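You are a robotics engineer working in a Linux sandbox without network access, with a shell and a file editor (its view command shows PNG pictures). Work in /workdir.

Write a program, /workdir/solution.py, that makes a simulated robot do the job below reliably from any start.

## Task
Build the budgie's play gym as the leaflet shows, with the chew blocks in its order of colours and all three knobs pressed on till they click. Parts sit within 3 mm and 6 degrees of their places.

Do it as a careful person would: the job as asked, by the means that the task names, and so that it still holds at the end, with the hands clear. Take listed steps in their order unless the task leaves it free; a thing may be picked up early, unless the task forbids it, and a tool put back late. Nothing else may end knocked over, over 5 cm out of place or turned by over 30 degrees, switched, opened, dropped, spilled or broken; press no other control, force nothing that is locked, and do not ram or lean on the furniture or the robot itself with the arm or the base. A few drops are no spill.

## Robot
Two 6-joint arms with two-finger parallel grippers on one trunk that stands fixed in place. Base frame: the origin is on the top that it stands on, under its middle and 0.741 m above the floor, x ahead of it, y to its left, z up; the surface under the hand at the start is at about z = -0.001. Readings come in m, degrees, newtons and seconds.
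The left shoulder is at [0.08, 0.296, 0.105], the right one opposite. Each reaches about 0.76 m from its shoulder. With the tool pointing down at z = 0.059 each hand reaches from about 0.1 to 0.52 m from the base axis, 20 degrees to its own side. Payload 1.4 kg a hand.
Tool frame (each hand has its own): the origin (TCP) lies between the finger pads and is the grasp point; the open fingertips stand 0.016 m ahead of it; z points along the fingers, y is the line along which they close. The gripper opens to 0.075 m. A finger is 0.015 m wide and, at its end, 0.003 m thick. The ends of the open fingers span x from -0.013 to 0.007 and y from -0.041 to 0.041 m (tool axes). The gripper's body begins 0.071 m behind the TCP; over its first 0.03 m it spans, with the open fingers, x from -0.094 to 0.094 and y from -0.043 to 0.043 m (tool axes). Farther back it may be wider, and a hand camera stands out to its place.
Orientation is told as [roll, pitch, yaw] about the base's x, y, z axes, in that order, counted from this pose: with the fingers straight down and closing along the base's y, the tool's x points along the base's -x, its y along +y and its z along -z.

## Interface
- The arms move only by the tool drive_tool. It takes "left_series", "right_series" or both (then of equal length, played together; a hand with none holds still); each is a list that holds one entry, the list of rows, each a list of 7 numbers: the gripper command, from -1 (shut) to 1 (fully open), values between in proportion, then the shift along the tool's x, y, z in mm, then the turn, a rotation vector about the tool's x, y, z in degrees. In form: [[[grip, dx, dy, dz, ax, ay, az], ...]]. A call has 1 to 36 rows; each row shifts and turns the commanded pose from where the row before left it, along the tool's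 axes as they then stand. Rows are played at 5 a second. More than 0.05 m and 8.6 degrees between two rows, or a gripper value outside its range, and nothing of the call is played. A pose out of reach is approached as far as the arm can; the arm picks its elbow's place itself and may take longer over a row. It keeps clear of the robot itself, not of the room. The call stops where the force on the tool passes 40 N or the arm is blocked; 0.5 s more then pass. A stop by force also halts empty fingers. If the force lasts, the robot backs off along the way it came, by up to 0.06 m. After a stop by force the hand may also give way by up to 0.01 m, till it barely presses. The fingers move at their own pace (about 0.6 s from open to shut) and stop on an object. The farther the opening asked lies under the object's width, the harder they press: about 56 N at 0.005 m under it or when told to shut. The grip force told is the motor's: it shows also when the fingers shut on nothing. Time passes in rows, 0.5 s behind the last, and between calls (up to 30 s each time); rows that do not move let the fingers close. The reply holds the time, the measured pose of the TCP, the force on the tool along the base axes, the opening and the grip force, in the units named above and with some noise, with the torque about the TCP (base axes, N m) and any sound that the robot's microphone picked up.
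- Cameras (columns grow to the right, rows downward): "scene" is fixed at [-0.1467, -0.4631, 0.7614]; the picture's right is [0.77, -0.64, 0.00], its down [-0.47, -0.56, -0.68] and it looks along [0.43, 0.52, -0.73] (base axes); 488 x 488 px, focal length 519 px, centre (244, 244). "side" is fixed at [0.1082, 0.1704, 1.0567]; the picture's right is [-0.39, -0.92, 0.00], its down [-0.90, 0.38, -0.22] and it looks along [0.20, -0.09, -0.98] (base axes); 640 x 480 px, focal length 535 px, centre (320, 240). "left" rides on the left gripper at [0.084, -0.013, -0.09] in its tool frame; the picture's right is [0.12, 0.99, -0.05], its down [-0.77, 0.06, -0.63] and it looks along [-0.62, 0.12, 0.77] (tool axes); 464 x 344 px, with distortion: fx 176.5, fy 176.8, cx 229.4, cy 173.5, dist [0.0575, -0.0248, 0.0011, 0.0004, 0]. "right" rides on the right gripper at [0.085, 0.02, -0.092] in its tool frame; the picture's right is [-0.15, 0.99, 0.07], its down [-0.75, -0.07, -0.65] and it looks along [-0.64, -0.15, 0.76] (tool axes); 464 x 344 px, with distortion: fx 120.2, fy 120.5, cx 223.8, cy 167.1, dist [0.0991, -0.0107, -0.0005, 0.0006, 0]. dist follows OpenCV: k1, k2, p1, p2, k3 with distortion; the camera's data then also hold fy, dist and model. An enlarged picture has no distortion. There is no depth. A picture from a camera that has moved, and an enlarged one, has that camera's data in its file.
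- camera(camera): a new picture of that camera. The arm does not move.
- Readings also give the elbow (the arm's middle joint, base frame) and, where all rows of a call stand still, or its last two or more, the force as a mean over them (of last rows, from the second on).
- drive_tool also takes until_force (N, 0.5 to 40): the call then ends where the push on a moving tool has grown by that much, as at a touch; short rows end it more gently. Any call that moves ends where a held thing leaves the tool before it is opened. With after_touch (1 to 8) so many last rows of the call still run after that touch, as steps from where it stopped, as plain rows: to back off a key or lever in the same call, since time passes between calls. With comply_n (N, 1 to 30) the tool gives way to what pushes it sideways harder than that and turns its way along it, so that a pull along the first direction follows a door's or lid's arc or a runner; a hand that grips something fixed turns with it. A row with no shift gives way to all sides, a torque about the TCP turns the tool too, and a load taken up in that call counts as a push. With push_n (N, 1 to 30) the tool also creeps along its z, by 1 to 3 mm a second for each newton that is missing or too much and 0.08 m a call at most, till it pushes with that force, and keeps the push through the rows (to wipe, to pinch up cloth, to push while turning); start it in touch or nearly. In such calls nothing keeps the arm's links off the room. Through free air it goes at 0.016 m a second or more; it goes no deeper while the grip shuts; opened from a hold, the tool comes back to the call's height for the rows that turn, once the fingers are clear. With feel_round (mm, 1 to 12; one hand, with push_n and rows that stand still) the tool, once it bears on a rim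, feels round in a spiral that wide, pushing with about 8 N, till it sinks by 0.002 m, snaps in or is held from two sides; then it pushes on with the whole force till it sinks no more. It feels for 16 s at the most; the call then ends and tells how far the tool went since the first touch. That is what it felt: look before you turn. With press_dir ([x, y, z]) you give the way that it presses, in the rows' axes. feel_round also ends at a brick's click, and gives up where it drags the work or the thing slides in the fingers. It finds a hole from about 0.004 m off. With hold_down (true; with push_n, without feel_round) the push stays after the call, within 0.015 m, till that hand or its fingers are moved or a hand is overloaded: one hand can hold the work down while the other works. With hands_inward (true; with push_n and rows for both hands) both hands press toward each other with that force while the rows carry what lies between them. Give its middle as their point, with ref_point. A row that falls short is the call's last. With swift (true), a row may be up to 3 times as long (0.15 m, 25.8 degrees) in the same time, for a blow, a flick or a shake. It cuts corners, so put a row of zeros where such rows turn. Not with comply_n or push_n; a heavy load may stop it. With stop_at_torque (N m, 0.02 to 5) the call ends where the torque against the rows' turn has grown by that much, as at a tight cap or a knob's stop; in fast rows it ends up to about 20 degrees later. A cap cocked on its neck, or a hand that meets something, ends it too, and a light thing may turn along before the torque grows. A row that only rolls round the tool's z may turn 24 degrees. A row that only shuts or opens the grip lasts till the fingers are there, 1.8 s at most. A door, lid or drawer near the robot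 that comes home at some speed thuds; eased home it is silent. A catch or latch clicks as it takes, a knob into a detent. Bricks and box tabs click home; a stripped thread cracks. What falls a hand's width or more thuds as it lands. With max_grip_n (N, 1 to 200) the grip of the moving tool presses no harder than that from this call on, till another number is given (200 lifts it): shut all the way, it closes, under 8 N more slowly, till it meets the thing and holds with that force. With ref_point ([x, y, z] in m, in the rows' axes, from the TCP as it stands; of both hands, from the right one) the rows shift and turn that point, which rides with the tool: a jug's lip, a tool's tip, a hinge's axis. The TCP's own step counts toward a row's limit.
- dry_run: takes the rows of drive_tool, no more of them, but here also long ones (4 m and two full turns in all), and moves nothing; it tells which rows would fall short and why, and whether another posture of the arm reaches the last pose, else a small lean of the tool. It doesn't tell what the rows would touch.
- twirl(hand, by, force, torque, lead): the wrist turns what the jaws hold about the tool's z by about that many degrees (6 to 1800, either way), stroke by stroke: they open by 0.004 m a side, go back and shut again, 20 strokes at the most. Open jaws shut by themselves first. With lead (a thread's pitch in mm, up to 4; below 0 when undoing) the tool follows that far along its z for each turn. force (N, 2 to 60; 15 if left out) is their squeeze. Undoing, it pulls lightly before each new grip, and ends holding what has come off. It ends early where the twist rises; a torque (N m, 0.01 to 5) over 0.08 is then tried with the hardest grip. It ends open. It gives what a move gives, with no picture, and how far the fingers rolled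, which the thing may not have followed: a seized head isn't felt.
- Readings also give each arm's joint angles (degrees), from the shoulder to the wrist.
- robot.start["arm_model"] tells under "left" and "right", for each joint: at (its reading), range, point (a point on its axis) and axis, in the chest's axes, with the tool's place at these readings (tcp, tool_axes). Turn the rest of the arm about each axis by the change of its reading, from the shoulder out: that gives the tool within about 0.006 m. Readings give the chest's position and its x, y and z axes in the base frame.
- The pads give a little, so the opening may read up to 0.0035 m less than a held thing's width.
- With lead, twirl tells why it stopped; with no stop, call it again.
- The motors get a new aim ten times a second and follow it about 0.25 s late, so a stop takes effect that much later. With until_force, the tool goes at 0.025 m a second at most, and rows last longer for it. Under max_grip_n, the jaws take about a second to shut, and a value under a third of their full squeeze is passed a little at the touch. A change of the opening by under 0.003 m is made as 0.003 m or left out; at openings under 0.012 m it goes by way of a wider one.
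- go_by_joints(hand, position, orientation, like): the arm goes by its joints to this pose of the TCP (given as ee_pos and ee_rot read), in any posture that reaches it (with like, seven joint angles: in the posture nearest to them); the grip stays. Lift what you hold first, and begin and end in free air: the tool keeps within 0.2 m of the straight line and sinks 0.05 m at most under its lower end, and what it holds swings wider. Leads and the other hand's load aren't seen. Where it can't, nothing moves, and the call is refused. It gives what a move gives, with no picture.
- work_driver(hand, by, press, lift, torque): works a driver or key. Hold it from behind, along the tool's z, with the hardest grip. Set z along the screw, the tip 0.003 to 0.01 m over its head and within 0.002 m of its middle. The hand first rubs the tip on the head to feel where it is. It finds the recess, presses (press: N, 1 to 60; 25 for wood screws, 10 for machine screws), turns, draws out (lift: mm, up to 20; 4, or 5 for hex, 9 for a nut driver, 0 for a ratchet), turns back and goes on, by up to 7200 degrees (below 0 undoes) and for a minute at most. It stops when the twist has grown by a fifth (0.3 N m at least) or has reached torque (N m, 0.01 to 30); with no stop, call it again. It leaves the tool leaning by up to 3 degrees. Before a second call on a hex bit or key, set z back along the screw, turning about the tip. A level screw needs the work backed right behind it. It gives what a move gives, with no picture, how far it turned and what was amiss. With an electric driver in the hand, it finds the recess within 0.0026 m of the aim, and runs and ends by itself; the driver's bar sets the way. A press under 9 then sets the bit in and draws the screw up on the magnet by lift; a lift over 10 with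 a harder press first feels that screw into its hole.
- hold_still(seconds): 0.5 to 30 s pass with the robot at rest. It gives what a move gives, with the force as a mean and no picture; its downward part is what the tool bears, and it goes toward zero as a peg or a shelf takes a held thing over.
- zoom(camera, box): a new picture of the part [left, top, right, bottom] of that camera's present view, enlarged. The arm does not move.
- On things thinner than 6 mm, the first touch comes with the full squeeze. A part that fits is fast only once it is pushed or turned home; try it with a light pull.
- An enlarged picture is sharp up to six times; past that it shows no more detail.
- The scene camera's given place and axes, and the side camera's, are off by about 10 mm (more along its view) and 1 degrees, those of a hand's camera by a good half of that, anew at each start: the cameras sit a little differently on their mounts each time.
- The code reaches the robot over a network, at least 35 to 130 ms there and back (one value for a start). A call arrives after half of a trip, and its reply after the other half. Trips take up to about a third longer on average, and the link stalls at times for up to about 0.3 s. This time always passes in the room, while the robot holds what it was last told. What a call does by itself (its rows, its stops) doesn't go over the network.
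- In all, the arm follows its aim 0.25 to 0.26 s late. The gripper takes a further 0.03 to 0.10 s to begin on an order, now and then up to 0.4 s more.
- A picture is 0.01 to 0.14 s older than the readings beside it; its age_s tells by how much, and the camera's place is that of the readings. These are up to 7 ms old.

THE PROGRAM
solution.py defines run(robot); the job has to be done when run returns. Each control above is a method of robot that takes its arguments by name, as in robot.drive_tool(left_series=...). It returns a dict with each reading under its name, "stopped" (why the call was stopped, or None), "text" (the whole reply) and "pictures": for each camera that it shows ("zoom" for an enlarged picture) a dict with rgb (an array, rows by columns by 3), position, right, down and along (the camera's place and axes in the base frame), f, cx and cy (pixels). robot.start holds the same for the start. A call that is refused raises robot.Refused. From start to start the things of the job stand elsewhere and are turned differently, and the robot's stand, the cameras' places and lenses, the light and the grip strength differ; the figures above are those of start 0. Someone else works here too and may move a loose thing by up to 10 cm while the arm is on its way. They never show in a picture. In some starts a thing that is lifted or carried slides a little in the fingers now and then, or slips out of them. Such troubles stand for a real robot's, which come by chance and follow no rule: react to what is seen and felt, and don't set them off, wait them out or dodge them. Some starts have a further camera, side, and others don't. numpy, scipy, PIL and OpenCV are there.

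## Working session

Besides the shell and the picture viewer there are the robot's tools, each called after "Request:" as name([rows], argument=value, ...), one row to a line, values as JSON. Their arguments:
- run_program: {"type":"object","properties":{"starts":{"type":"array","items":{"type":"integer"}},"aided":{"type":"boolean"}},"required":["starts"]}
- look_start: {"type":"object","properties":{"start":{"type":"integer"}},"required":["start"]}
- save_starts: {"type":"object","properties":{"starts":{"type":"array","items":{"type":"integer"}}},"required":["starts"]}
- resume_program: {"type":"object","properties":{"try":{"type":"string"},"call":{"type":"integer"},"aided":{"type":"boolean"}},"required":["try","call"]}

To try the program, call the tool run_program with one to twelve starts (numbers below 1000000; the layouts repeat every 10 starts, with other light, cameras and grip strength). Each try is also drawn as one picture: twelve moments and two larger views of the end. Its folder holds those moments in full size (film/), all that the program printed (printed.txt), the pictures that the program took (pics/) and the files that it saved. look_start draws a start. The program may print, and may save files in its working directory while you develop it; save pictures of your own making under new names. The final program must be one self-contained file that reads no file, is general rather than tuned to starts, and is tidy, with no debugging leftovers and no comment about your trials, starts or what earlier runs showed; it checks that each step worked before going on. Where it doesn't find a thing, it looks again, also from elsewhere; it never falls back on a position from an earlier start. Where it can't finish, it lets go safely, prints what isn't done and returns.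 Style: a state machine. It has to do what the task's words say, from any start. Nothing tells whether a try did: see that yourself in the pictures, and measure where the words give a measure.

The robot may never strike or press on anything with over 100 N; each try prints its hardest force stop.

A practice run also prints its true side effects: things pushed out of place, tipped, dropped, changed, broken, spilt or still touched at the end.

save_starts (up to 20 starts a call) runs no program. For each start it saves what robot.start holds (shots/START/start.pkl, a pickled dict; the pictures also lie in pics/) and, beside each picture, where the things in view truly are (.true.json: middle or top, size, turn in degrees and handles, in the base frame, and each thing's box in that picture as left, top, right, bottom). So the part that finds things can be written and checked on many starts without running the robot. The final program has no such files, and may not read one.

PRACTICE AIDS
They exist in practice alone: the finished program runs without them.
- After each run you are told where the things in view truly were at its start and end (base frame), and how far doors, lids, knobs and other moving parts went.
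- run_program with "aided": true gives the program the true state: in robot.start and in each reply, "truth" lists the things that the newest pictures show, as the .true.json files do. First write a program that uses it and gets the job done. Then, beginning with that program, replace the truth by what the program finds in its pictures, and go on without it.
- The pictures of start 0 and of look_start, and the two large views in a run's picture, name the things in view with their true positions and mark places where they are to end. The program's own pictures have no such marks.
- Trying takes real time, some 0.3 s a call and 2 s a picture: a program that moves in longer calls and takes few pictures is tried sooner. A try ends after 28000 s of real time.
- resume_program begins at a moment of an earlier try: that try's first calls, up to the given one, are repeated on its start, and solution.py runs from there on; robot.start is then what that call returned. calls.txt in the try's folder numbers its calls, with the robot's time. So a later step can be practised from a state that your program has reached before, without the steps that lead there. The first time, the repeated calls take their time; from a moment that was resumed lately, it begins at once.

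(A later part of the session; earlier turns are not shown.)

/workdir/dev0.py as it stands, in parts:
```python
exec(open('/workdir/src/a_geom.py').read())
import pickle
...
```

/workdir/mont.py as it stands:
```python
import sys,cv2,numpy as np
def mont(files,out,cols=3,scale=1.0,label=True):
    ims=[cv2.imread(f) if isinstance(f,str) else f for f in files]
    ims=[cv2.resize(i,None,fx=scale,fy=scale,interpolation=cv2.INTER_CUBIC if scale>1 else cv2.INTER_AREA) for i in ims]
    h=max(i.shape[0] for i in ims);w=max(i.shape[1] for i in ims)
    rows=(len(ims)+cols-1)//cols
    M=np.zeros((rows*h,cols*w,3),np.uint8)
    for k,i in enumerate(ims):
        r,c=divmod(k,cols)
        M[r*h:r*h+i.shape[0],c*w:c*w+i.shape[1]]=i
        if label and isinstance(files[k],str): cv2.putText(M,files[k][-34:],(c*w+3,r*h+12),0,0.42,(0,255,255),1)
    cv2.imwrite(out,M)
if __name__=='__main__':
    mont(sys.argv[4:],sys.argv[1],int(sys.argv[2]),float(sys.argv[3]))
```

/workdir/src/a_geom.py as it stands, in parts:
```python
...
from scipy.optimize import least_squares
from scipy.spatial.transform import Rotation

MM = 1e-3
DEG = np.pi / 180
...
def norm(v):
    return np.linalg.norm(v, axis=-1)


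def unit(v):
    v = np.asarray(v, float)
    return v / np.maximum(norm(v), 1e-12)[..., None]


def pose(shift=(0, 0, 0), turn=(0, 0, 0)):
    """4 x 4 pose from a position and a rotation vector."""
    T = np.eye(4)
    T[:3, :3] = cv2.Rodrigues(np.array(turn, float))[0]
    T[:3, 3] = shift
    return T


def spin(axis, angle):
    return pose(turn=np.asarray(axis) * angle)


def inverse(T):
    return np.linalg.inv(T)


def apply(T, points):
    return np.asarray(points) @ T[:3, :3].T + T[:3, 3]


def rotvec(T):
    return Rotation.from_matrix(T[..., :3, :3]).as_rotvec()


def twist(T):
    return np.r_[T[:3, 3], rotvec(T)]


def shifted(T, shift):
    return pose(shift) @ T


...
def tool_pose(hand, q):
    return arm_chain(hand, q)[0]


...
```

```bash
cd /workdir && sed -i 's/^from scipy.spatial.transform import Rotation/from scipy.spatial import ConvexHull\nfrom scipy.spatial.transform import Rotation/' src/a_geom.py && python3 - <<'E'
s=open('/workdir/src/a_geom.py').read()
s=s.replace('''def spin(axis''','''def nudges(twists):
    """Poses from an array of (shift, rotation vector) rows."""
    T = np.tile(np.eye(4), (len(twists), 1, 1))
    T[:, :3, :3] = Rotation.from_rotvec(twists[:, 3:]).as_matrix()
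    T[:, :3, 3] = twists[:, :3]
    return T


def spin(axis''')
s=s.replace('''    return np.asarray(points) @ T[:3, :3].T + T[:3, 3]
''','''    """Points moved by one pose, or by each of a stack of poses."""
    shift = T[:3, 3] if T.ndim == 2 else T[..., None, :3, 3]
    return np.asarray(points) @ T[..., :3, :3].swapaxes(-1, -2) + shift
''')
s=s.replace('''def shifted(''','''def adjoint(T):
    """Carries a small motion, told in the frame T, over to the frame that T is told in."""
    A = np.zeros((6, 6))
    A[:3, :3] = A[3:, 3:] = T[:3, :3]
    A[:3, 3:] = np.cross(T[:3, 3], T[:3, :3].T).T
    return A


def spread(shift_mm, turn_deg):
    """Six standard deviations of a pose; each argument is one number or three."""
    return np.r_[np.ones(3) * shift_mm * MM, np.ones(3) * turn_deg * DEG]


def shifted(''')
open('/workdir/src/a_geom.py','w').write(s)
E
cat > src/b_shapes.py <<'E'


# ---------------------------------------------------------------- shapes
# A piece is (edges, clouds). An edge holds its two ends and the normals of the faces beside it and
# serves to find the outline in a picture; the convex hulls of the clouds fill the piece's volume.

def corners(xs, ys, zs):
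    return np.array(list(itertools.product(xs, ys, zs)), float)


def hull_piece(points):
    hull = ConvexHull(points)
    edges = []
    for i, (face, beside) in enumerate(zip(hull.simplices, hull.neighbors)):
        for k, j in enumerate(beside):
            mine, other = hull.equations[i, :3], hull.equations[j, :3]
            if i < j and mine @ other < 0.9999:
                edges.append([*hull.points[np.delete(face, k)], mine, other])
    return np.array(edges), [hull.points]


def box_piece(xs, ys, zs, bevel=0.0):
    sharp = corners(xs, ys, zs)
    inward = np.sign(sharp.mean(0) - sharp) * bevel
    return hull_piece(np.vstack([sharp + inward * (1 - axis) for axis in np.eye(3)]))[0], [sharp]


def revolved(profile, angles):
    r, z = np.asarray(profile, float).T[..., None]
    return np.stack([r * np.cos(angles), r * np.sin(angles), z + 0 * angles], -1)


def turned_piece(profile, runs=()):
    """A profile of (radius, height), with the air on its right, turned about z; runs index its convex stretches."""
    profile = np.array(profile, float)
    way = unit(np.diff(profile, axis=0))
    angles = np.linspace(0, 2 * np.pi, 48, endpoint=False)
    points = revolved(profile, angles)
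    normals = revolved(way[:, ::-1] * [1, -1], angles + angles[1] / 2)
    lengthwise = np.stack([points[:-1], points[1:], normals, np.roll(normals, 1, 1)], 2)[np.abs(way[:, 1]) > 0.01]
    around = np.stack([points[1:-1], np.roll(points[1:-1], -1, 1), normals[:-1], normals[1:]], 2)
    convex = way[:-1, 0] * way[1:, 1] > way[:-1, 1] * way[1:, 0]
    outside = way[np.abs(way[:, 1]) > 0.01, 1] > 0
    edges = np.vstack([lengthwise[outside].reshape(-1, 4, 3), around[convex].reshape(-1, 4, 3)])
    return edges, [revolved(profile[first:last + 1], angles[::3]).reshape(-1, 3) for first, last in runs]


def hole_rim(x, y, z, radius, bevel):
    return moved(turned_piece([(radius + 5, 0), (radius + bevel, 0), (radius, -bevel), (radius, -5)]), pose((x, y, z)))


def slot_rim(x, y, z, length, width, bevel):
    edges = []
    for along, across, a, b in ((X, Y, length / 2, width / 2), (Y, X, width / 2, length / 2)):
        for wall in (across, -across):
            for out, down, face in ((bevel, 0, Z), (0, bevel, -wall)):
                middle = np.array([x, y, z - down]) + (b + out) * wall
                edges.append([middle - a * along, middle + a * along, face, unit(Z - wall)])
    return np.array(edges), []


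def rod_piece(start, end, radius):
    length = norm(np.subtract(end, start))
    way = np.subtract(end, start) / length
    lean = unit(np.cross(Z, way)) * np.arccos(np.clip(way[2], -1, 1)) if way[2] > -0.9999 else np.pi * X
    return moved(turned_piece([(radius, 0), (radius, length)], [(0, 1)]), pose(start, lean))


def moved(piece, T):
    edges, clouds = piece
    edges = edges @ T[:3, :3].T
    edges[:, :2] += T[:3, 3]
    return edges, [apply(T, cloud) for cloud in clouds]


class Shape:
    """Pieces drawn in millimetres, joined and scaled to metres."""

    def __init__(self, pieces, scale=1.0):
        edges = np.vstack([piece[0] for piece in pieces])
        cuts = np.ceil(norm(edges[:, 1] - edges[:, 0]) / 8).astype(int)
        index = np.concatenate([np.arange(n) for n in cuts])[:, None]
        edges = np.repeat(edges, cuts, 0)
        self.run = (edges[:, 1] - edges[:, 0]) / np.repeat(cuts, cuts)[:, None] * scale * MM
        self.start = edges[:, 0] * scale * MM + index * self.run
        self.faces = edges[:, 2:]
        self.crease = (edges[:, 2] * edges[:, 3]).sum(1) < 0.75
        hulls = [ConvexHull(cloud * scale * MM) for piece in pieces for cloud in piece[1]]
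        self.solids = [np.unique(hull.equations.round(6), axis=0) for hull in hulls]
        self.points = np.vstack([hull.points[hull.vertices] for hull in hulls])
        self.low, self.high = self.points.min(0), self.points.max(0)
        self.middle = (self.low + self.high) / 2
        self.radius = norm(self.points - self.middle).max()
        self.box = corners(*zip(self.low, self.high))

    def distance(self, points):
        """How far points, in the shape's own frame, are outside it at least."""
        return np.min([(points @ planes[:, :3].T + planes[:, 3]).max(-1) for planes in self.solids], 0)

    def hides(self, eye, points, margin):
        """Whether the shape, grown by the margin, lies between the eye and each point."""
        hidden = np.zeros(len(points), bool)
        for planes in self.solids:
            gap = planes[:, :3] @ eye + planes[:, 3] - margin
            rate = (points - eye) @ planes[:, :3].T + 1e-12
            crossing = -gap / rate
            hidden |= np.where(rate < 0, crossing, 0).max(1, initial=0) < np.where(rate > 0, crossing, 1).min(1, initial=1)
        return hidden


# ---------------------------------------------------------------- the kit, in millimetres at its nominal size

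def board_pieces(length=280, width=170, height=30, post_x=-115, post2_x=25, post_y=58, chew_x=100, chew_y=45, cup_x=92, cup_y=-42, cup_r=22.5, hole_r=9.4, bevel=0.8,
                 slot_x=-55, slot_y=-3, slot2_y=-63, slot_l=109, slot_w=11):
    return [box_piece((-length / 2, length / 2), (-width / 2, width / 2), (0, height)),
            hole_rim(post_x, post_y, height, hole_r, bevel), hole_rim(post2_x, post_y, height, hole_r, bevel),
            hole_rim(chew_x, chew_y, height, hole_r, bevel), hole_rim(cup_x, cup_y, height, cup_r, bevel),
            slot_rim(slot_x, slot_y, height, slot_l, slot_w, bevel), slot_rim(slot_x, slot2_y, height, slot_l, slot_w, bevel)]


def side_pieces(length=108, thick=10, top=84, rise=18, notch=11, depth=10, pitch=36):
    outline, clouds = [(-length / 2, 0)], []
    for k in range(3):
        x, z = (k - 1) * pitch, top - (2 - k) * rise
        left, right = -length / 2 if k == 0 else x - pitch / 2, length / 2 if k == 2 else x + pitch / 2
        for a, b, height in ((left, x - notch / 2, z), (x - notch / 2, x + notch / 2, z - depth), (x + notch / 2, right, z)):
            outline += [(a, height), (b, height)]
            clouds.append(corners((a, b) if a == left else (left if height < z else a, length / 2), (-thick / 2, thick / 2), (0, height)))
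    points = np.array([(x, 0, z) for x, z in outline + [(length / 2, 0)]], float)
    normals = unit(np.cross(np.roll(points, -1, 0) - points, Y))
    edges = []
    for i, here in enumerate(points):
        there = points[(i + 1) % len(points)]
        edges += [[here + face * thick / 2, there + face * thick / 2, normals[i], face] for face in (Y, -Y)]
        if np.cross(normals[i - 1], normals[i])[1] > 0:
            edges.append([here - Y * thick / 2, here + Y * thick / 2, normals[i - 1], normals[i]])
    return [(np.array(edges), clouds)]


def rung_pieces(half=42, thick=7, thin=5, body=22, neck=24, bevel=0.8):
    upper = [(thick, body), (thin, neck), (thin, half - bevel), (thin - bevel, half), (0, half)]
    return [turned_piece([(r, -z) for r, z in upper[::-1]] + upper, [(1, 3), (3, 6), (6, 8)])]


def post_pieces(length=192, shoulder=170, thick=9, thin=5, bevel=1.0, bevel2=1.0):
    return [turned_piece([(0, 0), (thick - 1, 0), (thick, 1), (thick, shoulder - bevel2), (thick - bevel2, shoulder), (thin, shoulder),
                          (thin, length - bevel), (thin - bevel, length), (0, length)], [(1, 4), (5, 7)])]


def chew_pieces(length=116.5, shoulder=34, thick=9, thin=5, bevel=1.0, bevel2=1.0):
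    return post_pieces(length, shoulder, thick, thin, bevel, bevel2)


def pierced_pieces(x, width, height, edge, hole, bevel):
    rim = hole_rim(x, 0, height / 2, hole, bevel)
    return [box_piece((x - width / 2, x + width / 2), (-width / 2, width / 2), (-height / 2, height / 2), edge),
            rim, moved(rim, spin(X, np.pi))]


def block_pieces(width=30, height=18, edge=0.5, hole=5.5, bevel=1.0):
    return pierced_pieces(0, width, height, edge, hole, bevel)


def beam_pieces(span=70, width=24, height=12, edge=0.5, hole=5.5, bevel=1.0, rod=6):
    return (pierced_pieces(span, width, height, edge, hole, bevel) + pierced_pieces(-span, width, height, edge, hole, bevel)
            + [rod_piece((width / 2 - span, 0, 0), (span - width / 2, 0, 0), rod)])


def cup_pieces(radius=22, height=34, wall=3, bevel=1.0):
    return [turned_piece([(0, 0), (radius - bevel, 0), (radius, bevel), (radius, height), (radius - wall, height), (radius - wall, 3)], [(1, 3)])]


def knob_pieces(radius=12, height=24, wall=17, r1=10, z1=21.5, r2=6, bevel=1.0):
    return [turned_piece([(0, 0), (radius - bevel, 0), (radius, bevel), (radius, wall), (r1, z1), (r2, height), (0, height)], [(1, 5)])]


def purple_pieces(radius=10, height=22, wall=16, r1=8.5, z1=20, r2=5, bevel=1.0):
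    return knob_pieces(radius, height, wall, r1, z1, r2, bevel)


def swing_pieces(half=45, bar=7, bevel=1.0, wire=1.6, span=39, z1=46, z2=64, back=9, centre=86, arc=9, tip=6, flare=0.0):
    profile = [(0, -half), (bar - bevel, -half), (bar, bevel - half), (bar, half - bevel), (bar - bevel, half), (0, half)]
    path = [(0, bar), (0, z1), (back, z2)]
    path += [(back - arc + arc * np.cos(a), centre + arc * np.sin(a)) for a in np.linspace(0, np.pi, 7)]
    path.append((back - 2 * arc - flare, centre - tip))
    return [moved(turned_piece(profile, [(1, 4)]), spin(Y, np.pi / 2))] + [
        rod_piece((x, *a), (x, *b), wire) for x in (-span, span) for a, b in zip(path, path[1:])]


def rack_pieces(length=170, width=150, height=24):
    return [box_piece((-length / 2, length / 2), (-width / 2, width / 2), (0, height))]
E
cat > src/c_vision.py <<'E'


# ---------------------------------------------------------------- seeing: models fitted to the edges in pictures

COLOURS = {  # hue from, to; saturation from, to
    "wood": (20, 48, 0.30, 0.72), "rack": (-5, 26, 0.30, 0.75), "orange": (12, 34, 0.64, 1), "yellow": (36, 62, 0.58, 1),
    "green": (95, 155, 0.38, 1), "blue": (200, 236, 0.36, 1), "purple": (248, 305, 0.28, 1), "pink": (315, 365, 0.28, 0.60),
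    "red": (342, 374, 0.62, 1), "white": (-180, 540, 0, 0.24)}
SLANTS = 8
CHANCE = np.random.default_rng(0)


class Frame:
    """Something with a pose in the base frame that a fit may correct."""

    def __init__(self, T):
        self.T = T


class Body(Frame):
    def __init__(self, name, shape, T=None, colour=None, margin=0.0):
        super().__init__(T)
        self.name, self.shape, self.colour, self.margin = name, shape, colour, margin

    @property
    def middle(self):
        return apply(self.T, self.shape.middle)

    @property
    def box(self):
        return apply(self.T, self.shape.box)


def hidden_by(bodies, eye, points, own=None):
    """Which of the points the bodies hide from the eye."""
    hidden = np.zeros(len(points), bool)
    rays = points - eye
    for body in bodies:
        nearest = np.clip(rays @ (body.middle - eye) / (rays * rays).sum(1), 0, 1)
        near = ~hidden & (norm(eye + nearest[:, None] * rays - body.middle) < body.shape.radius + body.margin)
        if near.any():
            local = inverse(body.T)
            margin = -1.1 * MM if body is own else body.margin
            hidden[near] = body.shape.hides(apply(local, eye), apply(local, points[near]), margin)
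    return hidden


class View:
    """A picture without distortion, taken by a camera that sits at `mount` on `frame`."""

    def __init__(self, picture, frame, mount=np.eye(4), blockers=()):
        self.rgb, self.f = picture["rgb"], picture["f"]
        self.centre = np.array([picture["cx"], picture["cy"]]) - 0.5
        self.size = np.array(self.rgb.shape[1::-1])
        self.frame, self.mount, self.blockers = frame, mount, list(blockers)
        self.tone = cv2.GaussianBlur(np.log(self.rgb + np.float32(25)), (0, 0), 0.7)
        self.hsv = cv2.cvtColor(cv2.GaussianBlur(self.rgb / np.float32(255), (0, 0), 0.9), cv2.COLOR_RGB2HSV)
        self.masks, self.gaps = {}, {}

    @property
    def T(self):
        return self.frame.T @ self.mount

    def pixels(self, seen):
        """Pixels of points given in the camera's frame."""
        return seen[..., :2] / np.maximum(seen[..., 2:], 1e-4) * self.f + self.centre

    def project(self, points):
        return self.pixels(apply(inverse(self.T), points))

    def inside(self, pixels, border=3):
        return ((pixels >= border) & (pixels <= self.size - 1 - border)).all(-1)

    def rays(self, pixels):
        flat = (np.asarray(pixels, float) - self.centre) / self.f
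        return np.concatenate([flat, np.ones_like(flat[..., :1])], -1) @ self.T[:3, :3].T

    def on_level(self, pixels, z):
        """Where the rays through the pixels come down to a height."""
        rays, eye = self.rays(pixels), self.T[:3, 3]
        return eye + rays * (z - eye[2]) / np.minimum(rays[..., 2:], -1e-3)

    def mask(self, colour):
        if colour not in self.masks:
            first, last, pale, deep = COLOURS[colour]
            hue, saturation, value = cv2.split(self.hsv)
            self.masks[colour] = (((hue - first) % 360 <= last - first) & (saturation >= pale) & (saturation <= deep)
                                  & (value > (0.3 if colour == "white" else 0.07))).astype(np.uint8)
        return self.masks[colour]

    def edge_gaps(self, colour):
        """For each slant of an edge, every pixel's distance to the next such edge that borders on the colour."""
        if colour not in self.gaps:
            gx, gy = cv2.Sobel(self.tone, -1, 1, 0), cv2.Sobel(self.tone, -1, 0, 1)
            edges = cv2.Canny((gx * 125).astype(np.int16), (gy * 125).astype(np.int16), 18, 40, L2gradient=True) > 0
            if colour:
                edges &= cv2.dilate(self.mask(colour), np.ones((5, 5), np.uint8)) > 0
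            slant = np.arctan2(2 * (gx * gy).sum(2), (gx * gx - gy * gy).sum(2)) / (2 * np.pi) * SLANTS
            self.gaps[colour] = np.stack([np.minimum(cv2.distanceTransform(
                (~(edges & (np.abs((slant - k + SLANTS / 2) % SLANTS - SLANTS / 2) < 0.95))).astype(np.uint8),
                cv2.DIST_L2, 3), 250).astype(np.uint8) for k in range(SLANTS)])
        return self.gaps[colour]


def sample(image, pixels):
    return cv2.remap(image, pixels.astype(np.float32), None, cv2.INTER_LINEAR, borderMode=cv2.BORDER_REPLICATE)


@dataclass
class Outline:
    """Points on the edges that a body shows in a view."""
    points: np.ndarray
    pixels: np.ndarray
    normals: np.ndarray
    depth: np.ndarray
    rim: np.ndarray


def outline(view, body, others=(), count=250):
    shape, to_camera = body.shape, inverse(view.T) @ body.T
    facing = np.einsum("ekj,ej->ek", shape.faces, inverse(to_camera)[:3, 3] - shape.start) > 0
    rim = facing[:, 0] != facing[:, 1]
    edges = np.flatnonzero(rim | (facing[:, 0] & shape.crease))
    start = view.pixels(apply(to_camera, shape.start[edges]))
    run = view.pixels(apply(to_camera, shape.start[edges] + shape.run[edges])) - start
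    ends = np.r_[0, np.cumsum(norm(run) * (view.inside(start, -20) & view.inside(start + run, -20)))]
    marks = np.arange(1, ends[-1], max(ends[-1] / count, 2))
    k = np.searchsorted(ends, marks) - 1
    points = shape.start[edges[k]] + ((marks - ends[k]) / np.diff(ends)[k])[:, None] * shape.run[edges[k]]
    seen = apply(to_camera, points)
    pixels, normals = view.pixels(seen), unit(run[k, ::-1] * [1, -1])
    outward = view.pixels(apply(to_camera, points + 0.1 * MM * shape.faces[edges[k]].sum(1))) - pixels
    normals *= np.where((outward * normals).sum(1) < 0, -1, 1)[:, None]
    keep = view.inside(pixels)
    bodies = [body, *view.blockers, *(other for other in others if other is not body)]
    keep[keep] = ~hidden_by(bodies, view.T[:3, 3], apply(body.T, points[keep]), body)
    return Outline(points[keep], pixels[keep], normals[keep], seen[keep, 2], rim[edges[k]][keep])


def edge_offsets(view, line, colour, reach):
    """For each outline point: the offset along its normal to the likeliest edge, and how clear that edge is."""
    half = int(np.ceil(reach.max())) + 3
    steps = np.arange(-half, half + 0.1, 0.5)
    track = line.pixels[:, None] + steps[:, None] * line.normals[:, None]
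    aside = 1.2 * (line.normals[:, ::-1] * [1, -1])[:, None]
    left, middle, right = (sample(view.tone, track + k * aside) for k in (-1, 0, 1))
    across = norm((left + middle + right)[:, 3:] - (left + middle + right)[:, :-3]) / 4.5
    along = norm((right - left)[:, 1:-2] + (right - left)[:, 2:-1]) / 4.8
    steps = steps[2:-3] + 0.25
    before, peak, after = across[:, :-2], across[:, 1:-1], across[:, 2:]
    strength = np.maximum(peak - 1.5 * along[:, 1:-1] - 0.012, 0) * (peak >= before) * (peak > after)
    clarity = strength / (strength + 0.04)
    if colour:
        tinted = cv2.dilate(sample(view.mask(colour), track - 2 * line.normals[:, None]), np.ones((1, 5), np.uint8))
        either = cv2.dilate(tinted, np.ones((1, 9), np.uint8), anchor=(0, 0))
        clarity = clarity * (0.3 + 0.7 * np.where(line.rim[:, None], tinted, either)[:, 2:-3])
    best = np.arange(len(peak)), (clarity * np.maximum(1 - (steps / (reach[:, None] + 1)) ** 2, 0) ** 2).argmax(1)
    fine = (before - after)[best] / np.minimum((before - 2 * peak + after)[best], -1e-6) / 4
    return steps[best[1]] + np.clip(fine, -0.25, 0.25), clarity[best] * (best[1] > 0)


@dataclass
class Link:
    """What is known of a frame beforehand: its pose on its parent (the base, if none) and how sure that is."""
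    frame: Frame
    sigma: np.ndarray
    parent: Frame = None
    mean: np.ndarray = None

    def __post_init__(self):
        if self.mean is None:
            self.mean = self.relative()

    def relative(self):
        return inverse(self.parent.T) @ self.frame.T if self.parent else self.frame.T


class Fit:
    """Moves the linked frames till the bodies' outlines lie on the edges in the views."""

    def __init__(self, pairs, links, others=(), stages=(2.0, 1.0, 0.5, 0.2, 0.0)):
        self.pairs, self.links, self.others = pairs, links, others
        self.slots = {link.frame: slice(6 * i, 6 * i + 6) for i, link in enumerate(links)}
        prior = self.priors()[0]
        doubt = np.linalg.inv(prior.T @ prior)
        for stage in stages:
            self.matches = [match for pair in pairs if (match := self.match(*pair, doubt * stage ** 2))]
            for _ in range(3):
                self.step()

    def priors(self):
        J, errors = np.zeros((6 * len(self.links),) * 2), []
        for link in self.links:
            rows = self.slots[link.frame]
            J[rows, rows] = np.diag(1 / link.sigma)
            if link.parent in self.slots:
                J[rows, self.slots[link.parent]] = -adjoint(inverse(link.relative())) / link.sigma[:, None]
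            errors.append(twist(inverse(link.relative()) @ link.mean) / link.sigma)
        return J, np.concatenate(errors)

    def slopes(self, view, body, line):
        """The outline's pixels, and how they move along their normals as each frame moves."""
        to_camera = inverse(view.T) @ body.T
        seen = apply(to_camera, line.points)
        pull = np.c_[line.normals, -(line.normals * seen[:, :2]).sum(1) / seen[:, 2]] * view.f / seen[:, 2:]
        pull = pull @ to_camera[:3, :3]
        own = np.c_[pull, np.cross(line.points, pull)]
        J = np.zeros((len(seen), 6 * len(self.links)))
        if body in self.slots:
            J[:, self.slots[body]] += own
        if view.frame in self.slots:
            J[:, self.slots[view.frame]] -= own @ adjoint(inverse(body.T) @ view.frame.T)
        return view.pixels(seen), J

    def match(self, view, body, doubt):
        line = outline(view, body, self.others)
        if len(line.points) < 8:
            return None
        J = self.slopes(view, body, line)[1]
        noise = np.hypot(0.35, 0.15 * MM * view.f / line.depth)
        reach = np.clip(np.sqrt(np.einsum("ij,jk,ik->i", J, doubt, J)) + 3 * noise, 1.5, 22)
        offsets, clarity = edge_offsets(view, line, body.colour, reach)
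        return view, body, line, line.pixels + offsets[:, None] * line.normals, clarity, noise, reach

    def step(self):
        J, errors = self.priors()
        H, g = J.T @ J, J.T @ errors
        self.support = {}
        for view, body, line, found, clarity, noise, reach in self.matches:
            pixels, J = self.slopes(view, body, line)
            errors = ((found - pixels) * line.normals).sum(1)
            weights = clarity / (1 + (errors / (0.5 * reach)) ** 2) ** 2 / noise ** 2 * 0.15
            H, g = H + J.T @ (weights[:, None] * J), g + J.T @ (weights * errors)
            self.support[view, body] = (np.abs(errors) < 0.5 + 2 * noise) & (clarity > 0.2)
        self.covariance = np.linalg.inv(H)
        change = self.covariance @ g
        for frame, rows in self.slots.items():
            frame.T = frame.T @ pose(change[rows][:3], change[rows][3:])

    def share(self, body, frame=None):
        """The share of a body's outline that lies on edges, in all views or in those taken from one frame."""
        hits = [hit for (view, seen), hit in self.support.items() if seen is body and frame in (None, view.frame)]
        return np.concatenate(hits).sum() / (sum(map(len, hits)) + 10) if hits else 0.0

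    def doubt(self, frame, point, other=None):
        """The standard deviation of a point of a frame along its worst direction, relative to another frame."""
        J = np.zeros((3, len(self.covariance)))
        for node, sign in ((frame, 1), (other, -1)):
            if node in self.slots:
                J[:, self.slots[node]] = sign * adjoint(pose(-apply(frame.T, point)) @ node.T)[:3]
        return np.sqrt(np.linalg.eigvalsh(J @ self.covariance @ J.T)[-1])


def search(pairs, frame, starts, sigma, others=(), count=500):
    """Tries many poses of a frame around the starts and leaves it at the best; returns its misfit from 0 to 1."""

    def lines_at(T):
        frame.T = T
        lines = [(view, body, outline(view, body, others, 70)) for view, body in pairs]
        return [entry for entry in lines if len(entry[2].points) >= 8]

    def misfit(poses, lines, blur):
        total, points = np.full(len(poses), 6.0), 10
        for view, body, line in lines:
            to_camera = inverse(view.T) @ poses if body is frame else inverse(poses @ view.mount) @ body.T
            pixels = view.pixels(apply(to_camera, line.points))
            if (view, body) not in scatter:
                scatter[view, body] = np.median(norm(pixels - pixels[0]))
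            tolerance = np.clip(blur * scatter[view, body], 2.5, 30)
            slant = np.rint(np.arctan2(line.normals[:, 1], line.normals[:, 0]) / np.pi * SLANTS).astype(int) % SLANTS
            at = np.clip(np.rint(pixels), 0, view.size - 1).astype(int)
            gaps = np.minimum(view.edge_gaps(body.colour)[slant, at[..., 1], at[..., 0]] / tolerance, 1)
            total, points = total + np.where(view.inside(pixels, 0), gaps, 0.8).sum(1), points + len(slant)
        return total / points

    scatter = {}
    tips = [(1.0, T, T) for T in starts]
    for width, keep in ((1.0, 8), (0.35, 5), (0.15, 3), (0.06, 2), (0.025, 1)):
        tried = []
        for _, T, origin in tips:
            number = count * max(1, 6 // len(tips)) if width == 1 else 200
            poses = T @ nudges(np.vstack([np.zeros(6), CHANCE.normal(size=(number, 6)) * sigma * width]))
            costs = misfit(poses, lines_at(T), 0.35 * width)
            away = inverse(origin) @ poses
            costs += 0.004 * ((np.c_[away[:, :3, 3], rotvec(away)] / np.maximum(sigma, spread(1, 1))) ** 2).sum(1)
            tried += [(costs[i], poses[i], origin) for i in np.argsort(costs)[:max(1, keep // len(tips))]]
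        tips = sorted(tried, key=lambda tip: tip[0])[:keep]
    frame.T = tips[0][1]
    return tips[0][0]
E
cat > devv.py <<'E'
for f in ('a_geom','b_shapes','c_vision'): exec(open(f'/workdir/src/{f}.py').read())
import pickle,time
from mont import mont
np.set_printoptions(precision=2,suppress=True,linewidth=170)
def campose(p):
    T=np.eye(4);T[:3,:3]=Rotation.from_matrix(np.c_[p['right'],p['down'],p['along']]).as_matrix();T[:3,3]=p['position'];return T
def draw(view,bodies,others=(),S=1):
    im=cv2.resize(view.rgb[:,:,::-1].copy(),None,fx=S,fy=S,interpolation=2)
    for b in bodies:
        l=outline(view,b,others,count=200)
        for p,r in zip((l.pixels+.5)*S-.5,l.rim): cv2.circle(im,tuple(np.rint(p*8).astype(int)),5,(255,255,0) if r else (255,0,255),-1,cv2.LINE_AA,3)
    return im
E
cat > t1.py <<'E'
exec(open('devv.py').read())
import sys
s=0.9455;res={}
for run in (2,12,22):
    st,by,o=pickle.load(open(f'runs/006_start{run}/out.pkl','rb'))
    t=by['play gym board']
    board=Body('board',Shape(board_pieces(),s),pose([*t['centre'][:2],-0.001],Z*t['yaw']*DEG),'wood')
    ims=[]
    for i,x in enumerate(o):
        if 'board' not in x['name'] or (run!=2 and x['cam']=='right'): continue
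        t0=time.time()
        T0=campose(x['zoom'])
        if 'q' in x: H=tool_pose(x['cam'],x['q']);sg=spread(6,3)
        else: H=T0;sg=spread(10,1)
        F=Frame(H);v=View(x['zoom'],F,inverse(H)@T0)
        c=search([(v,board)],F,[H],sg)
        t1=time.time()
        fit=Fit([(v,board)],[Link(F,sg*3,mean=H)],stages=(.3,.1,.05,.02,0,0))
        if i%6==0 or fit.share(board)<.6: print(run,x['cam'],'%.2f %.2f'%(c,fit.share(board)),twist(inverse(H)@F.T)/spread(1,1),'%.2f %.2f'%(t1-t0,time.time()-t1))
        res[run,i]=(x['cam'],H,F.T,v.mount,fit.share(board),x.get('q'),x.get('qc'))
        ims.append(draw(v,[board]))
    if run==2: mont(ims[:2]+ims[2::7][:6],'v/a.png',4)
pickle.dump(res,open('boardfits.pkl','wb'))
E
python3 t1.py
```

```text
2 scene 0.18 0.78 [ 0.59  0.29 24.4   0.41  0.3   0.06] 0.11 0.01
2 left 0.36 0.69 [ 12.81   5.59 -21.91  -2.93   1.06   0.68] 0.07 0.01
2 left 0.41 0.58 [ 20.12   1.37 -30.5   -4.14   0.22   0.18] 0.07 0.01
2 left 0.32 0.71 [ 13.85   3.28 -19.05  -2.26   1.64   1.  ] 0.07 0.01
2 left 0.43 0.57 [ 29.16   8.45 -33.41  -3.79   0.32   0.32] 0.07 0.01
2 left 0.34 0.70 [  6.33   4.69 -21.47  -2.84   1.09   0.17] 0.07 0.01
2 left 0.34 0.82 [  8.68   5.38 -16.18  -3.05  -0.02   0.48] 0.07 0.01
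2 right 0.17 0.74 [  1.91  -0.57 -16.2   -0.37   0.4    0.44] 0.07 0.01
2 right 0.13 0.79 [ -0.27  -2.03 -11.5    0.85   0.53   0.79] 0.07 0.01
2 right 0.20 0.80 [ 1.75 -1.44 -9.99  0.12  0.45  0.53] 0.07 0.01
12 scene 0.21 0.80 [  8.32 -15.24 -24.06  -0.59   0.08  -0.24] 0.08 0.01
12 left 0.18 0.75 [-0.46 -0.31 -5.36 -3.06  0.15  0.7 ] 0.07 0.01
12 left 0.22 0.58 [ 10.55  -4.29 -12.58  -2.82   1.8    1.18] 0.07 0.01
12 left 0.20 0.74 [-3.64 -6.19  4.23 -2.72 -2.29  0.87] 0.07 0.01
12 left 0.21 0.76 [ 3.88 -1.61 -2.93 -2.67  1.11  1.55] 0.07 0.01
12 left 0.17 0.75 [ 2.71 -0.86  2.97 -2.99 -1.91  1.45] 0.07 0.01
22 scene 0.16 0.75 [-3.23  4.82  2.3   0.21 -0.05  0.08] 0.08 0.01
22 left 0.24 0.72 [-0.8   3.31  9.98 -2.59  2.2   0.23] 0.07 0.01
22 left 0.27 0.68 [ 4.65  1.93  0.61 -2.71  2.45  0.22] 0.07 0.01
22 left 0.27 0.68 [-6.2  -3.39 14.23 -3.26 -1.86 -0.25] 0.07 0.01
22 left 0.16 0.70 [ 6.62  2.4  -1.96 -4.18  1.13 -0.43] 0.07 0.01
```

View /workdir/v/a.png

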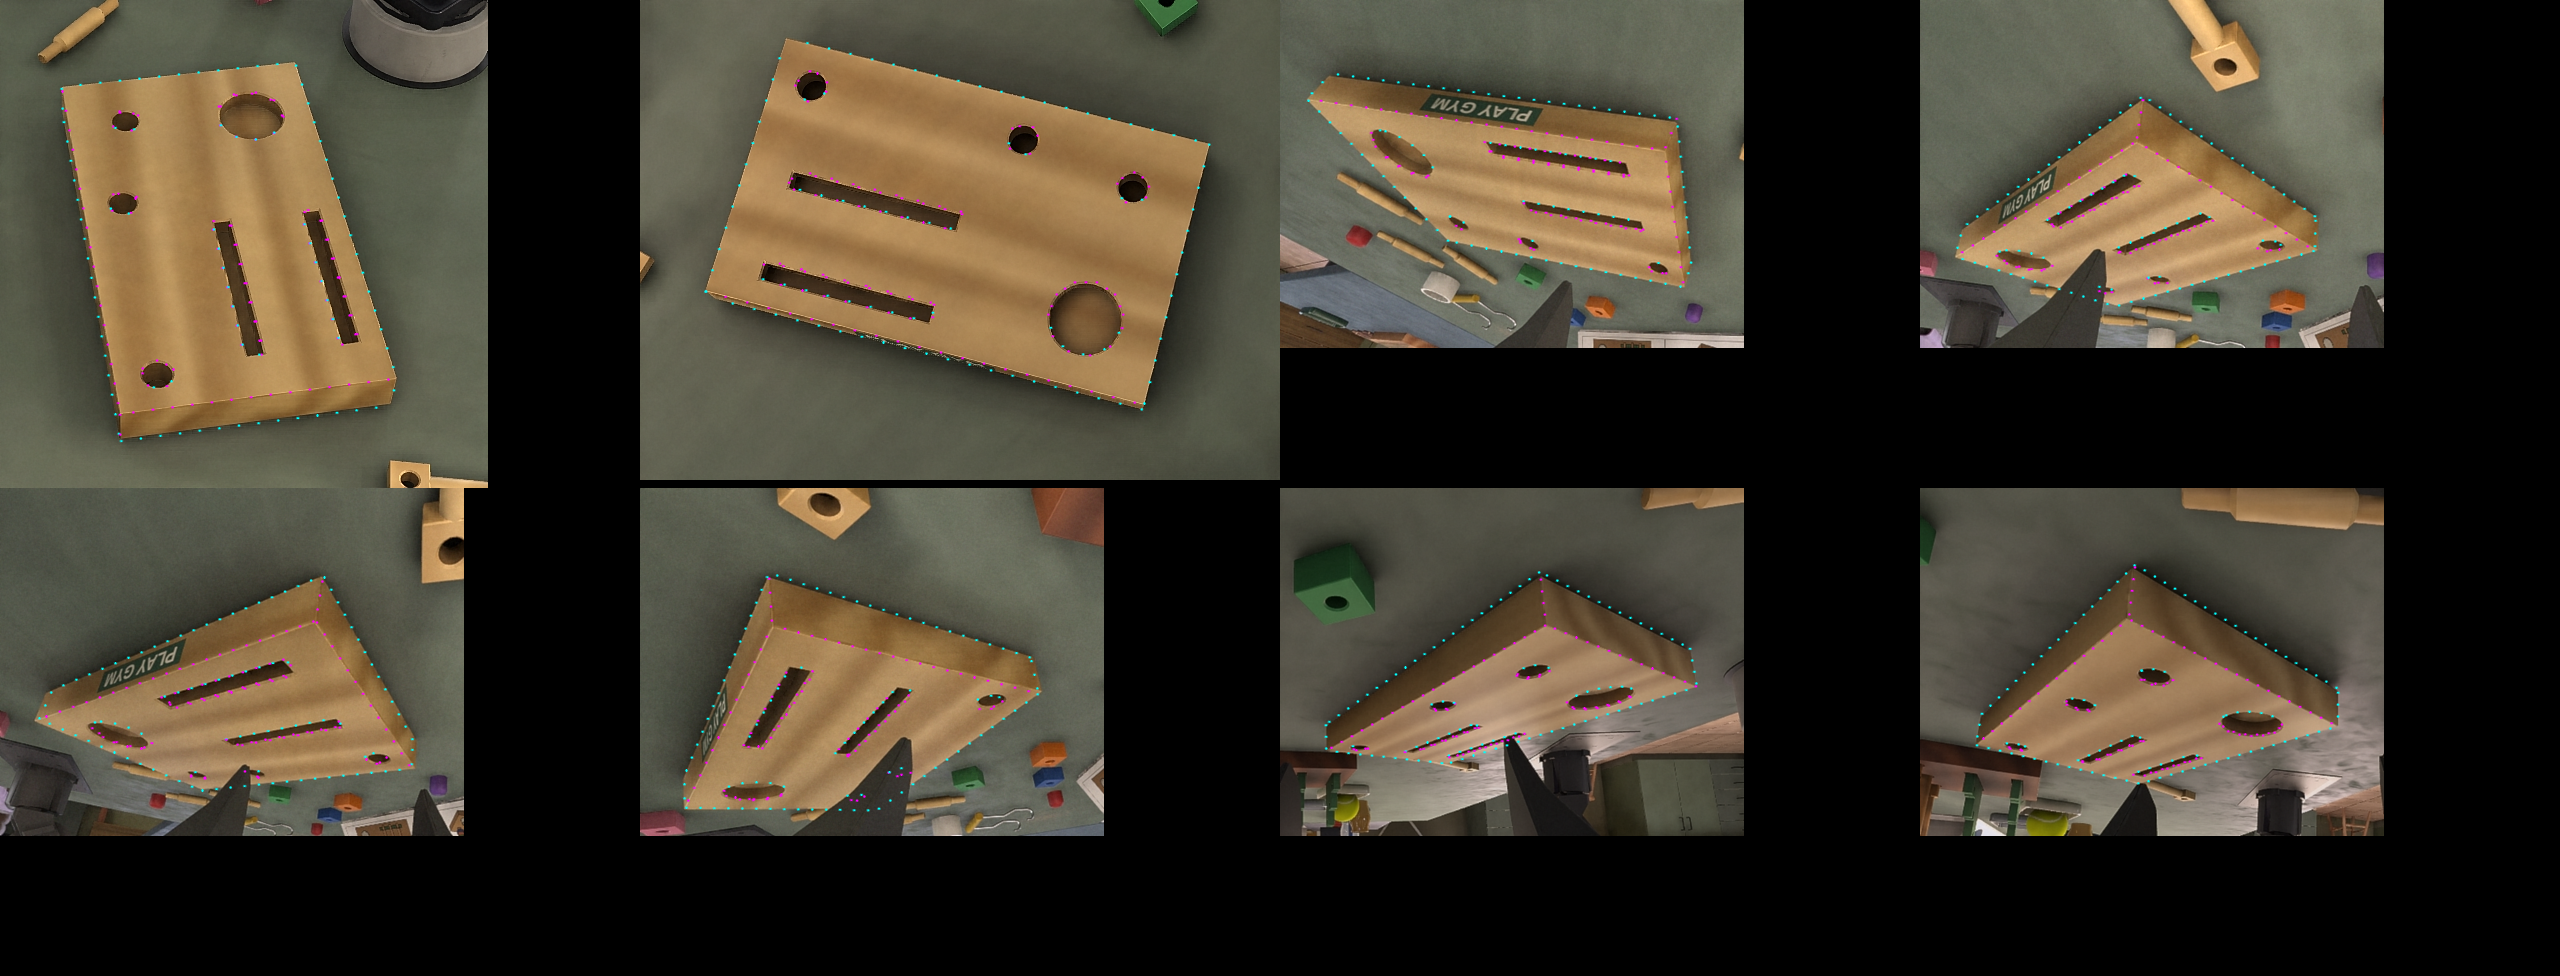

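```bash
cd /workdir && cat >> devv.py <<'E'
import inspect
from scipy.spatial import cKDTree
def fitparams(fn,s,items,names=None,iters=8,P=None,stages=(.05,.02,0),psig=2.0,quiet=False):
    """items: list of (pairs, links, others); bodies whose .fn is fn get the new shape"""
    P0={k:v.default for k,v in inspect.signature(fn).parameters.items()};P0.update(P or {});P=dict(P0)
    names=names or list(P)
    for it in range(iters):
        sh=Shape(fn(**P),s);alts=[Shape(fn(**{**P,n:P[n]+0.1}),s) for n in names]
        H=np.eye(len(names))/psig**2;g=np.zeros(len(names));shares=[]
        for pairs,links,others in items:
            for v,b in pairs:
                if getattr(b,'fn',None) is fn: b.shape=sh
            fit=Fit(pairs,links,others,stages=stages[:2] if it<iters-3 else stages)
            Jp,ep=fit.priors();A=[np.c_[Jp,np.zeros((len(Jp),len(names)))]];E=[ep]
            for view,body,line,found,clar,noise,reach in fit.matches:
                px,J=fit.slopes(view,body,line);e=((found-px)*line.normals).sum(1)
                w=np.sqrt(clar/(1+(e/(.5*reach))**2)**2/noise**2*.15)
                K=np.zeros((len(e),len(names)))
                if body.shape is sh:
                    shares.append(fit.share(body))
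                    def near(shape):
                        d=line.points[:,None]-shape.start[None]
                        _,idx=cKDTree(shape.start+shape.run/2).query(line.points,40)
                        d=line.points[:,None]-shape.start[idx];r=shape.run[idx]
                        t=np.clip((d*r).sum(2)/np.maximum((r*r).sum(2),1e-14),0,1);c=shape.start[idx]+t[...,None]*r
                        return c[np.arange(len(c)),norm(c-line.points[:,None]).argmin(1)]
                    for k,a in enumerate(alts):
                        K[:,k]=((view.project(apply(body.T,near(a)))-px)*line.normals).sum(1)/0.1
                A.append(np.c_[J,K]*w[:,None]);E.append(e*w)
            A=np.vstack(A);E=np.concatenate(E);n=len(Jp);M=A.T@A;r=A.T@E
            S=M[n:,:n]@np.linalg.inv(M[:n,:n]);H+=M[n:,n:]-S@M[:n,n:];g+=r[n:]-S@r[:n]
        d=np.linalg.solve(H,g)
        for n,x in zip(names,d): P[n]+=float(np.clip(x,-2,2))
        for n in names:
            if n.startswith(('bevel','edge')): P[n]=max(P[n],.15)
    sd=np.sqrt(np.diag(np.linalg.inv(H)))
    print(fn.__name__,'share %.2f min %.2f n %d'%(np.mean(shares),np.min(shares),len(shares)),', '.join('%s=%.2f(%.2f)'%(n,P[n],e) for n,e in zip(names,sd)))
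    return P
E
cat > t2.py <<'E'
exec(open('devv.py').read())
s=0.9455;res=pickle.load(open('boardfits.pkl','rb'))
for run in (2,12,22):
    st,by,o=pickle.load(open(f'runs/006_start{run}/out.pkl','rb'))
    t=by['play gym board']
    board=Body('board',Shape(board_pieces(),s),pose([*t['centre'][:2],-0.001],Z*t['yaw']*DEG),'wood');board.fn=board_pieces
    items=[];keys=[]
    for (r,i),(cam,H,T,mount,sh,q,qc) in res.items():
        if r!=run or sh<.5: continue
        F=Frame(T);items.append(([(View(o[i]['zoom'],F,mount),board)],[Link(F,spread(40,9),mean=H)],()));keys.append((r,i))
    names=[k for k in inspect.signature(board_pieces).parameters if k!='length']
    fitparams(board_pieces,s,items,names,P=dict(height=28),iters=7)
    for k,(p,l,_) in zip(keys,items):
        x=list(res[k]);x[4]=Fit(p,l,stages=(0,0)).share(board);x[2]=l[0].frame.T;res[k]=tuple(x)
pickle.dump(res,open('boardfits2.pkl','wb'))
E
time python3 t2.py
```

```text
board_pieces share 0.92 min 0.64 n 46 width=169.66(0.11), height=27.14(0.05), post_x=-115.02(0.13), post2_x=25.20(0.13), post_y=57.85(0.09), chew_x=100.24(0.10), chew_y=45.06(0.10), cup_x=92.24(0.07), cup_y=-42.80(0.07), cup_r=21.99(0.04), hole_r=8.74(0.04), bevel=0.20(0.02), slot_x=-54.86(0.10), slot_y=-4.05(0.05), slot2_y=-63.91(0.06), slot_l=108.27(0.18), slot_w=9.92(0.05)
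board_pieces share 0.93 min 0.87 n 24 width=170.21(0.19), height=26.96(0.07), post_x=-115.35(0.14), post2_x=24.41(0.20), post_y=57.40(0.13), chew_x=99.36(0.22), chew_y=44.58(0.21), cup_x=91.18(0.14), cup_y=-43.48(0.13), cup_r=22.07(0.07), hole_r=8.77(0.07), bevel=0.15(0.03), slot_x=-55.47(0.12), slot_y=-4.59(0.07), slot2_y=-64.43(0.10), slot_l=107.97(0.20), slot_w=10.11(0.06)
board_pieces share 0.93 min 0.83 n 24 width=169.90(0.21), height=26.95(0.07), post_x=-115.44(0.15), post2_x=24.16(0.21), post_y=57.27(0.14), chew_x=98.95(0.25), chew_y=44.55(0.22), cup_x=90.78(0.15), cup_y=-43.47(0.13), cup_r=21.89(0.07), hole_r=8.66(0.07), bevel=0.15(0.03), slot_x=-55.75(0.12), slot_y=-4.58(0.07), slot2_y=-64.39(0.10), slot_l=107.65(0.21), slot_w=9.97(0.06)
real	0m41.563s
user	0m41.374s
sys	0m0.356s
```

```bash
cd /workdir && python3 - <<'E'
s=open('src/b_shapes.py').read()
s=s.replace("width=170, height=30, post_x","width=170, feet=3, height=30, post_x").replace("(-width / 2, width / 2), (0, height)),\n            hole_rim(post_x","(-width / 2, width / 2), (feet, height)),\n            hole_rim(post_x").replace("cup_y=-42","cup_y=-43").replace("slot_y=-3, slot2_y=-63","slot_y=-4, slot2_y=-64")
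open('src/b_shapes.py','w').write(s)
E
cat > t2.py <<'E'
exec(open('devv.py').read())
import sys
s=0.9455;res=pickle.load(open('boardfits2.pkl','rb'))
gam=float(sys.argv[1])
for cams in (('scene','side'),('left','right')):
  items=[]
  for run in (2,12,22):
    st,by,o=pickle.load(open(f'runs/006_start{run}/out.pkl','rb'))
    t=by['play gym board']
    board=Body('board',Shape(board_pieces(),s),pose([*t['centre'][:2],-0.001],Z*t['yaw']*DEG),'wood');board.fn=board_pieces
    for (r,i),(cam,H,T,mount,sh,q,qc) in res.items():
        if r!=run or sh<.5 or cam not in cams or (cam in HANDS and i%3): continue
        F=Frame(T);v=View(o[i]['zoom'],F,mount);v.tone=cv2.GaussianBlur(((v.rgb/np.float32(128))**gam/gam).astype('f'),(0,0),0.7)
        items.append(([(v,board)],[Link(F,spread(40,9),mean=H)],()))
  names=[k for k in inspect.signature(board_pieces).parameters if k not in('length','height')]
  print(gam,cams);fitparams(board_pieces,s,items,names,iters=7)
E
export OMP_NUM_THREADS=1 OPENBLAS_NUM_THREADS=1; python3 t2.py 1 > o1 & python3 t2.py 2.2 > o2; wait; cat o1 o2
```

```text
1.0 ('scene', 'side')
board_pieces share 0.94 min 0.90 n 6 width=169.67(0.19), feet=3.13(0.33), post_x=-115.22(0.20), post2_x=24.78(0.20), post_y=58.02(0.14), chew_x=99.80(0.20), chew_y=45.15(0.19), cup_x=91.64(0.16), cup_y=-42.84(0.14), cup_r=22.36(0.09), hole_r=9.13(0.07), bevel=0.15(0.06), slot_x=-55.63(0.22), slot_y=-3.83(0.09), slot2_y=-63.77(0.11), slot_l=109.19(0.39), slot_w=10.55(0.10)
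1.0 ('left', 'right')
board_pieces share 0.93 min 0.85 n 28 width=169.96(0.17), feet=2.90(0.07), post_x=-115.45(0.15), post2_x=24.57(0.20), post_y=57.47(0.13), chew_x=99.77(0.19), chew_y=44.82(0.19), cup_x=91.70(0.13), cup_y=-43.25(0.11), cup_r=22.05(0.06), hole_r=8.87(0.07), bevel=0.15(0.03), slot_x=-55.28(0.12), slot_y=-4.49(0.07), slot2_y=-64.35(0.09), slot_l=108.40(0.21), slot_w=10.17(0.06)
2.2 ('scene', 'side')
board_pieces share 0.90 min 0.84 n 6 width=168.54(0.22), feet=3.66(0.37), post_x=-115.47(0.24), post2_x=24.68(0.24), post_y=57.78(0.16), chew_x=99.71(0.23), chew_y=44.95(0.23), cup_x=91.35(0.17), cup_y=-42.59(0.16), cup_r=22.57(0.10), hole_r=9.29(0.09), bevel=0.15(0.07), slot_x=-55.93(0.24), slot_y=-3.63(0.09), slot2_y=-63.34(0.12), slot_l=109.13(0.44), slot_w=10.81(0.11)
2.2 ('left', 'right')
board_pieces share 0.92 min 0.85 n 28 width=169.91(0.18), feet=2.95(0.07), post_x=-115.61(0.15), post2_x=24.55(0.20), post_y=57.51(0.13), chew_x=99.77(0.20), chew_y=44.76(0.18), cup_x=91.63(0.13), cup_y=-43.27(0.12), cup_r=22.26(0.07), hole_r=9.25(0.07), bevel=0.15(0.03), slot_x=-55.46(0.13), slot_y=-4.52(0.07), slot2_y=-64.42(0.09), slot_l=109.02(0.22), slot_w=10.54(0.06)
```

```bash
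cd /workdir && python3 - <<'E'
s=open('src/b_shapes.py').read()
s=s.replace("[(radius + 5, 0), (radius + bevel, 0), (radius, -bevel), (radius, -5)]","[(radius + 5, 0), (radius + 1.2 * bevel, 0), (radius, -bevel), (radius, -5)]")
s=s.replace("((bevel, 0, Z), (0, bevel, -wall))","((1.2 * bevel, 0, Z), (0, bevel, -wall))").replace("unit(Z - wall)","unit(1.2 * Z - wall)")
open('src/b_shapes.py','w').write(s)
s=open('src/c_vision.py').read()
s=s.replace("self.tone = cv2.GaussianBlur(np.log(self.rgb + np.float32(25)), (0, 0), 0.7)","self.tone = cv2.GaussianBlur(TONES[self.rgb], (0, 0), 0.7)")
s=s.replace("SLANTS = 8\n","TONES = (np.arange(256, dtype=np.float32) / 255) ** 1.7\nSLANTS = 8\n")
s=s.replace("            gx, gy = cv2.Sobel(self.tone, -1, 1, 0), cv2.Sobel(self.tone, -1, 0, 1)\n","            contrast = 0.5 * np.log(self.tone + 0.04)\n            gx, gy = cv2.Sobel(contrast, -1, 1, 0), cv2.Sobel(contrast, -1, 0, 1)\n")
s=s.replace("    strength = np.maximum(peak - 1.5 * along[:, 1:-1] - 0.012, 0)","    level = 2 * (middle[:, 2:-3].mean(2) + 0.04)\n    strength = np.maximum((peak - 1.5 * along[:, 1:-1]) / level - 0.012, 0)")
open('src/c_vision.py','w').write(s)
s=open('t2.py').read()
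s=s.replace(";v.tone=cv2.GaussianBlur(((v.rgb/np.float32(128))**gam/gam).astype('f'),(0,0),0.7)","")
open('t2.py','w').write(s)
E
cat > t3.py <<'E'
exec(open('devv.py').read())
s=0.9455;res=pickle.load(open('boardfits2.pkl','rb'))
out={}
for run in (2,12,22):
    st,by,o=pickle.load(open(f'runs/006_start{run}/out.pkl','rb'))
    t=by['play gym board']
    board=Body('board',Shape(board_pieces(hole_r=9.2,slot_w=10.5,cup_r=22.3,slot_l=108.8),s),pose([*t['centre'][:2],-0.001],Z*t['yaw']*DEG),'wood')
    for (r,i),(cam,H,T,mount,sh,q,qc) in res.items():
        if r!=run or cam not in HANDS: continue
        F=Frame(T);v=View(o[i]['zoom'],F,mount)
        fit=Fit([(v,board)],[Link(F,spread(40,9),mean=H)],stages=(.05,.02,.01,0,0))
        if fit.share(board)>.8: out.setdefault((run,cam),[]).append((q,qc,H@mount,v.T,mount,fit.covariance))
pickle.dump(out,open('kin.pkl','wb'))
for k,L in out.items():
    print(k,len(L),np.sqrt(np.diag(L[0][5]))/spread(1,1))
    E=np.array([twist(inverse(C@inverse(m))@(T@inverse(m)))/spread(1,1) for q,qc,C,T,m,c in L]);print(E.mean(0),E.std(0))
E
export OMP_NUM_THREADS=1 OPENBLAS_NUM_THREADS=1; python3 t2.py 1 > o1 & python3 t3.py > o2; wait; cat o1 o2
```

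```text
1.0 ('scene', 'side')
board_pieces share 0.94 min 0.89 n 6 width=169.64(0.17), feet=3.01(0.28), post_x=-115.10(0.21), post2_x=24.96(0.22), post_y=58.00(0.16), chew_x=99.96(0.22), chew_y=45.09(0.22), cup_x=91.96(0.17), cup_y=-42.90(0.16), cup_r=22.40(0.10), hole_r=9.23(0.08), bevel=0.93(0.18), slot_x=-55.10(0.23), slot_y=-3.89(0.09), slot2_y=-63.87(0.11), slot_l=108.86(0.41), slot_w=10.76(0.10)
1.0 ('left', 'right')
board_pieces share 0.92 min 0.85 n 28 width=169.81(0.15), feet=2.84(0.06), post_x=-115.20(0.16), post2_x=24.89(0.20), post_y=57.98(0.15), chew_x=100.04(0.18), chew_y=45.09(0.19), cup_x=92.03(0.12), cup_y=-42.93(0.11), cup_r=22.23(0.07), hole_r=9.12(0.07), bevel=0.66(0.05), slot_x=-55.12(0.13), slot_y=-4.03(0.08), slot2_y=-64.00(0.08), slot_l=108.86(0.24), slot_w=10.52(0.06)
(2, 'left') 20 [0.34 0.58 0.82 0.14 0.11 0.07]
[  8.11   3.82 -11.93  -2.17  -0.49   0.68] [4.04 3.17 2.38 1.11 1.45 0.56]
(2, 'right') 22 [0.39 0.62 0.5  0.13 0.12 0.09]
[  1.57  -0.9  -10.76   0.36   0.22   0.88] [1.97 1.79 0.54 0.63 0.3  0.24]
(12, 'left') 22 [0.45 0.87 0.49 0.2  0.12 0.07]
[ 1.61 -2.76  0.23 -2.15 -0.37  1.44] [3.77 2.94 2.76 1.06 1.75 0.55]
(22, 'left') 21 [0.29 0.46 0.73 0.13 0.1  0.07]
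[-0.28  1.76  9.43 -3.03 -0.14  0.18] [4.26 2.44 2.03 1.09 1.33 0.52]
```

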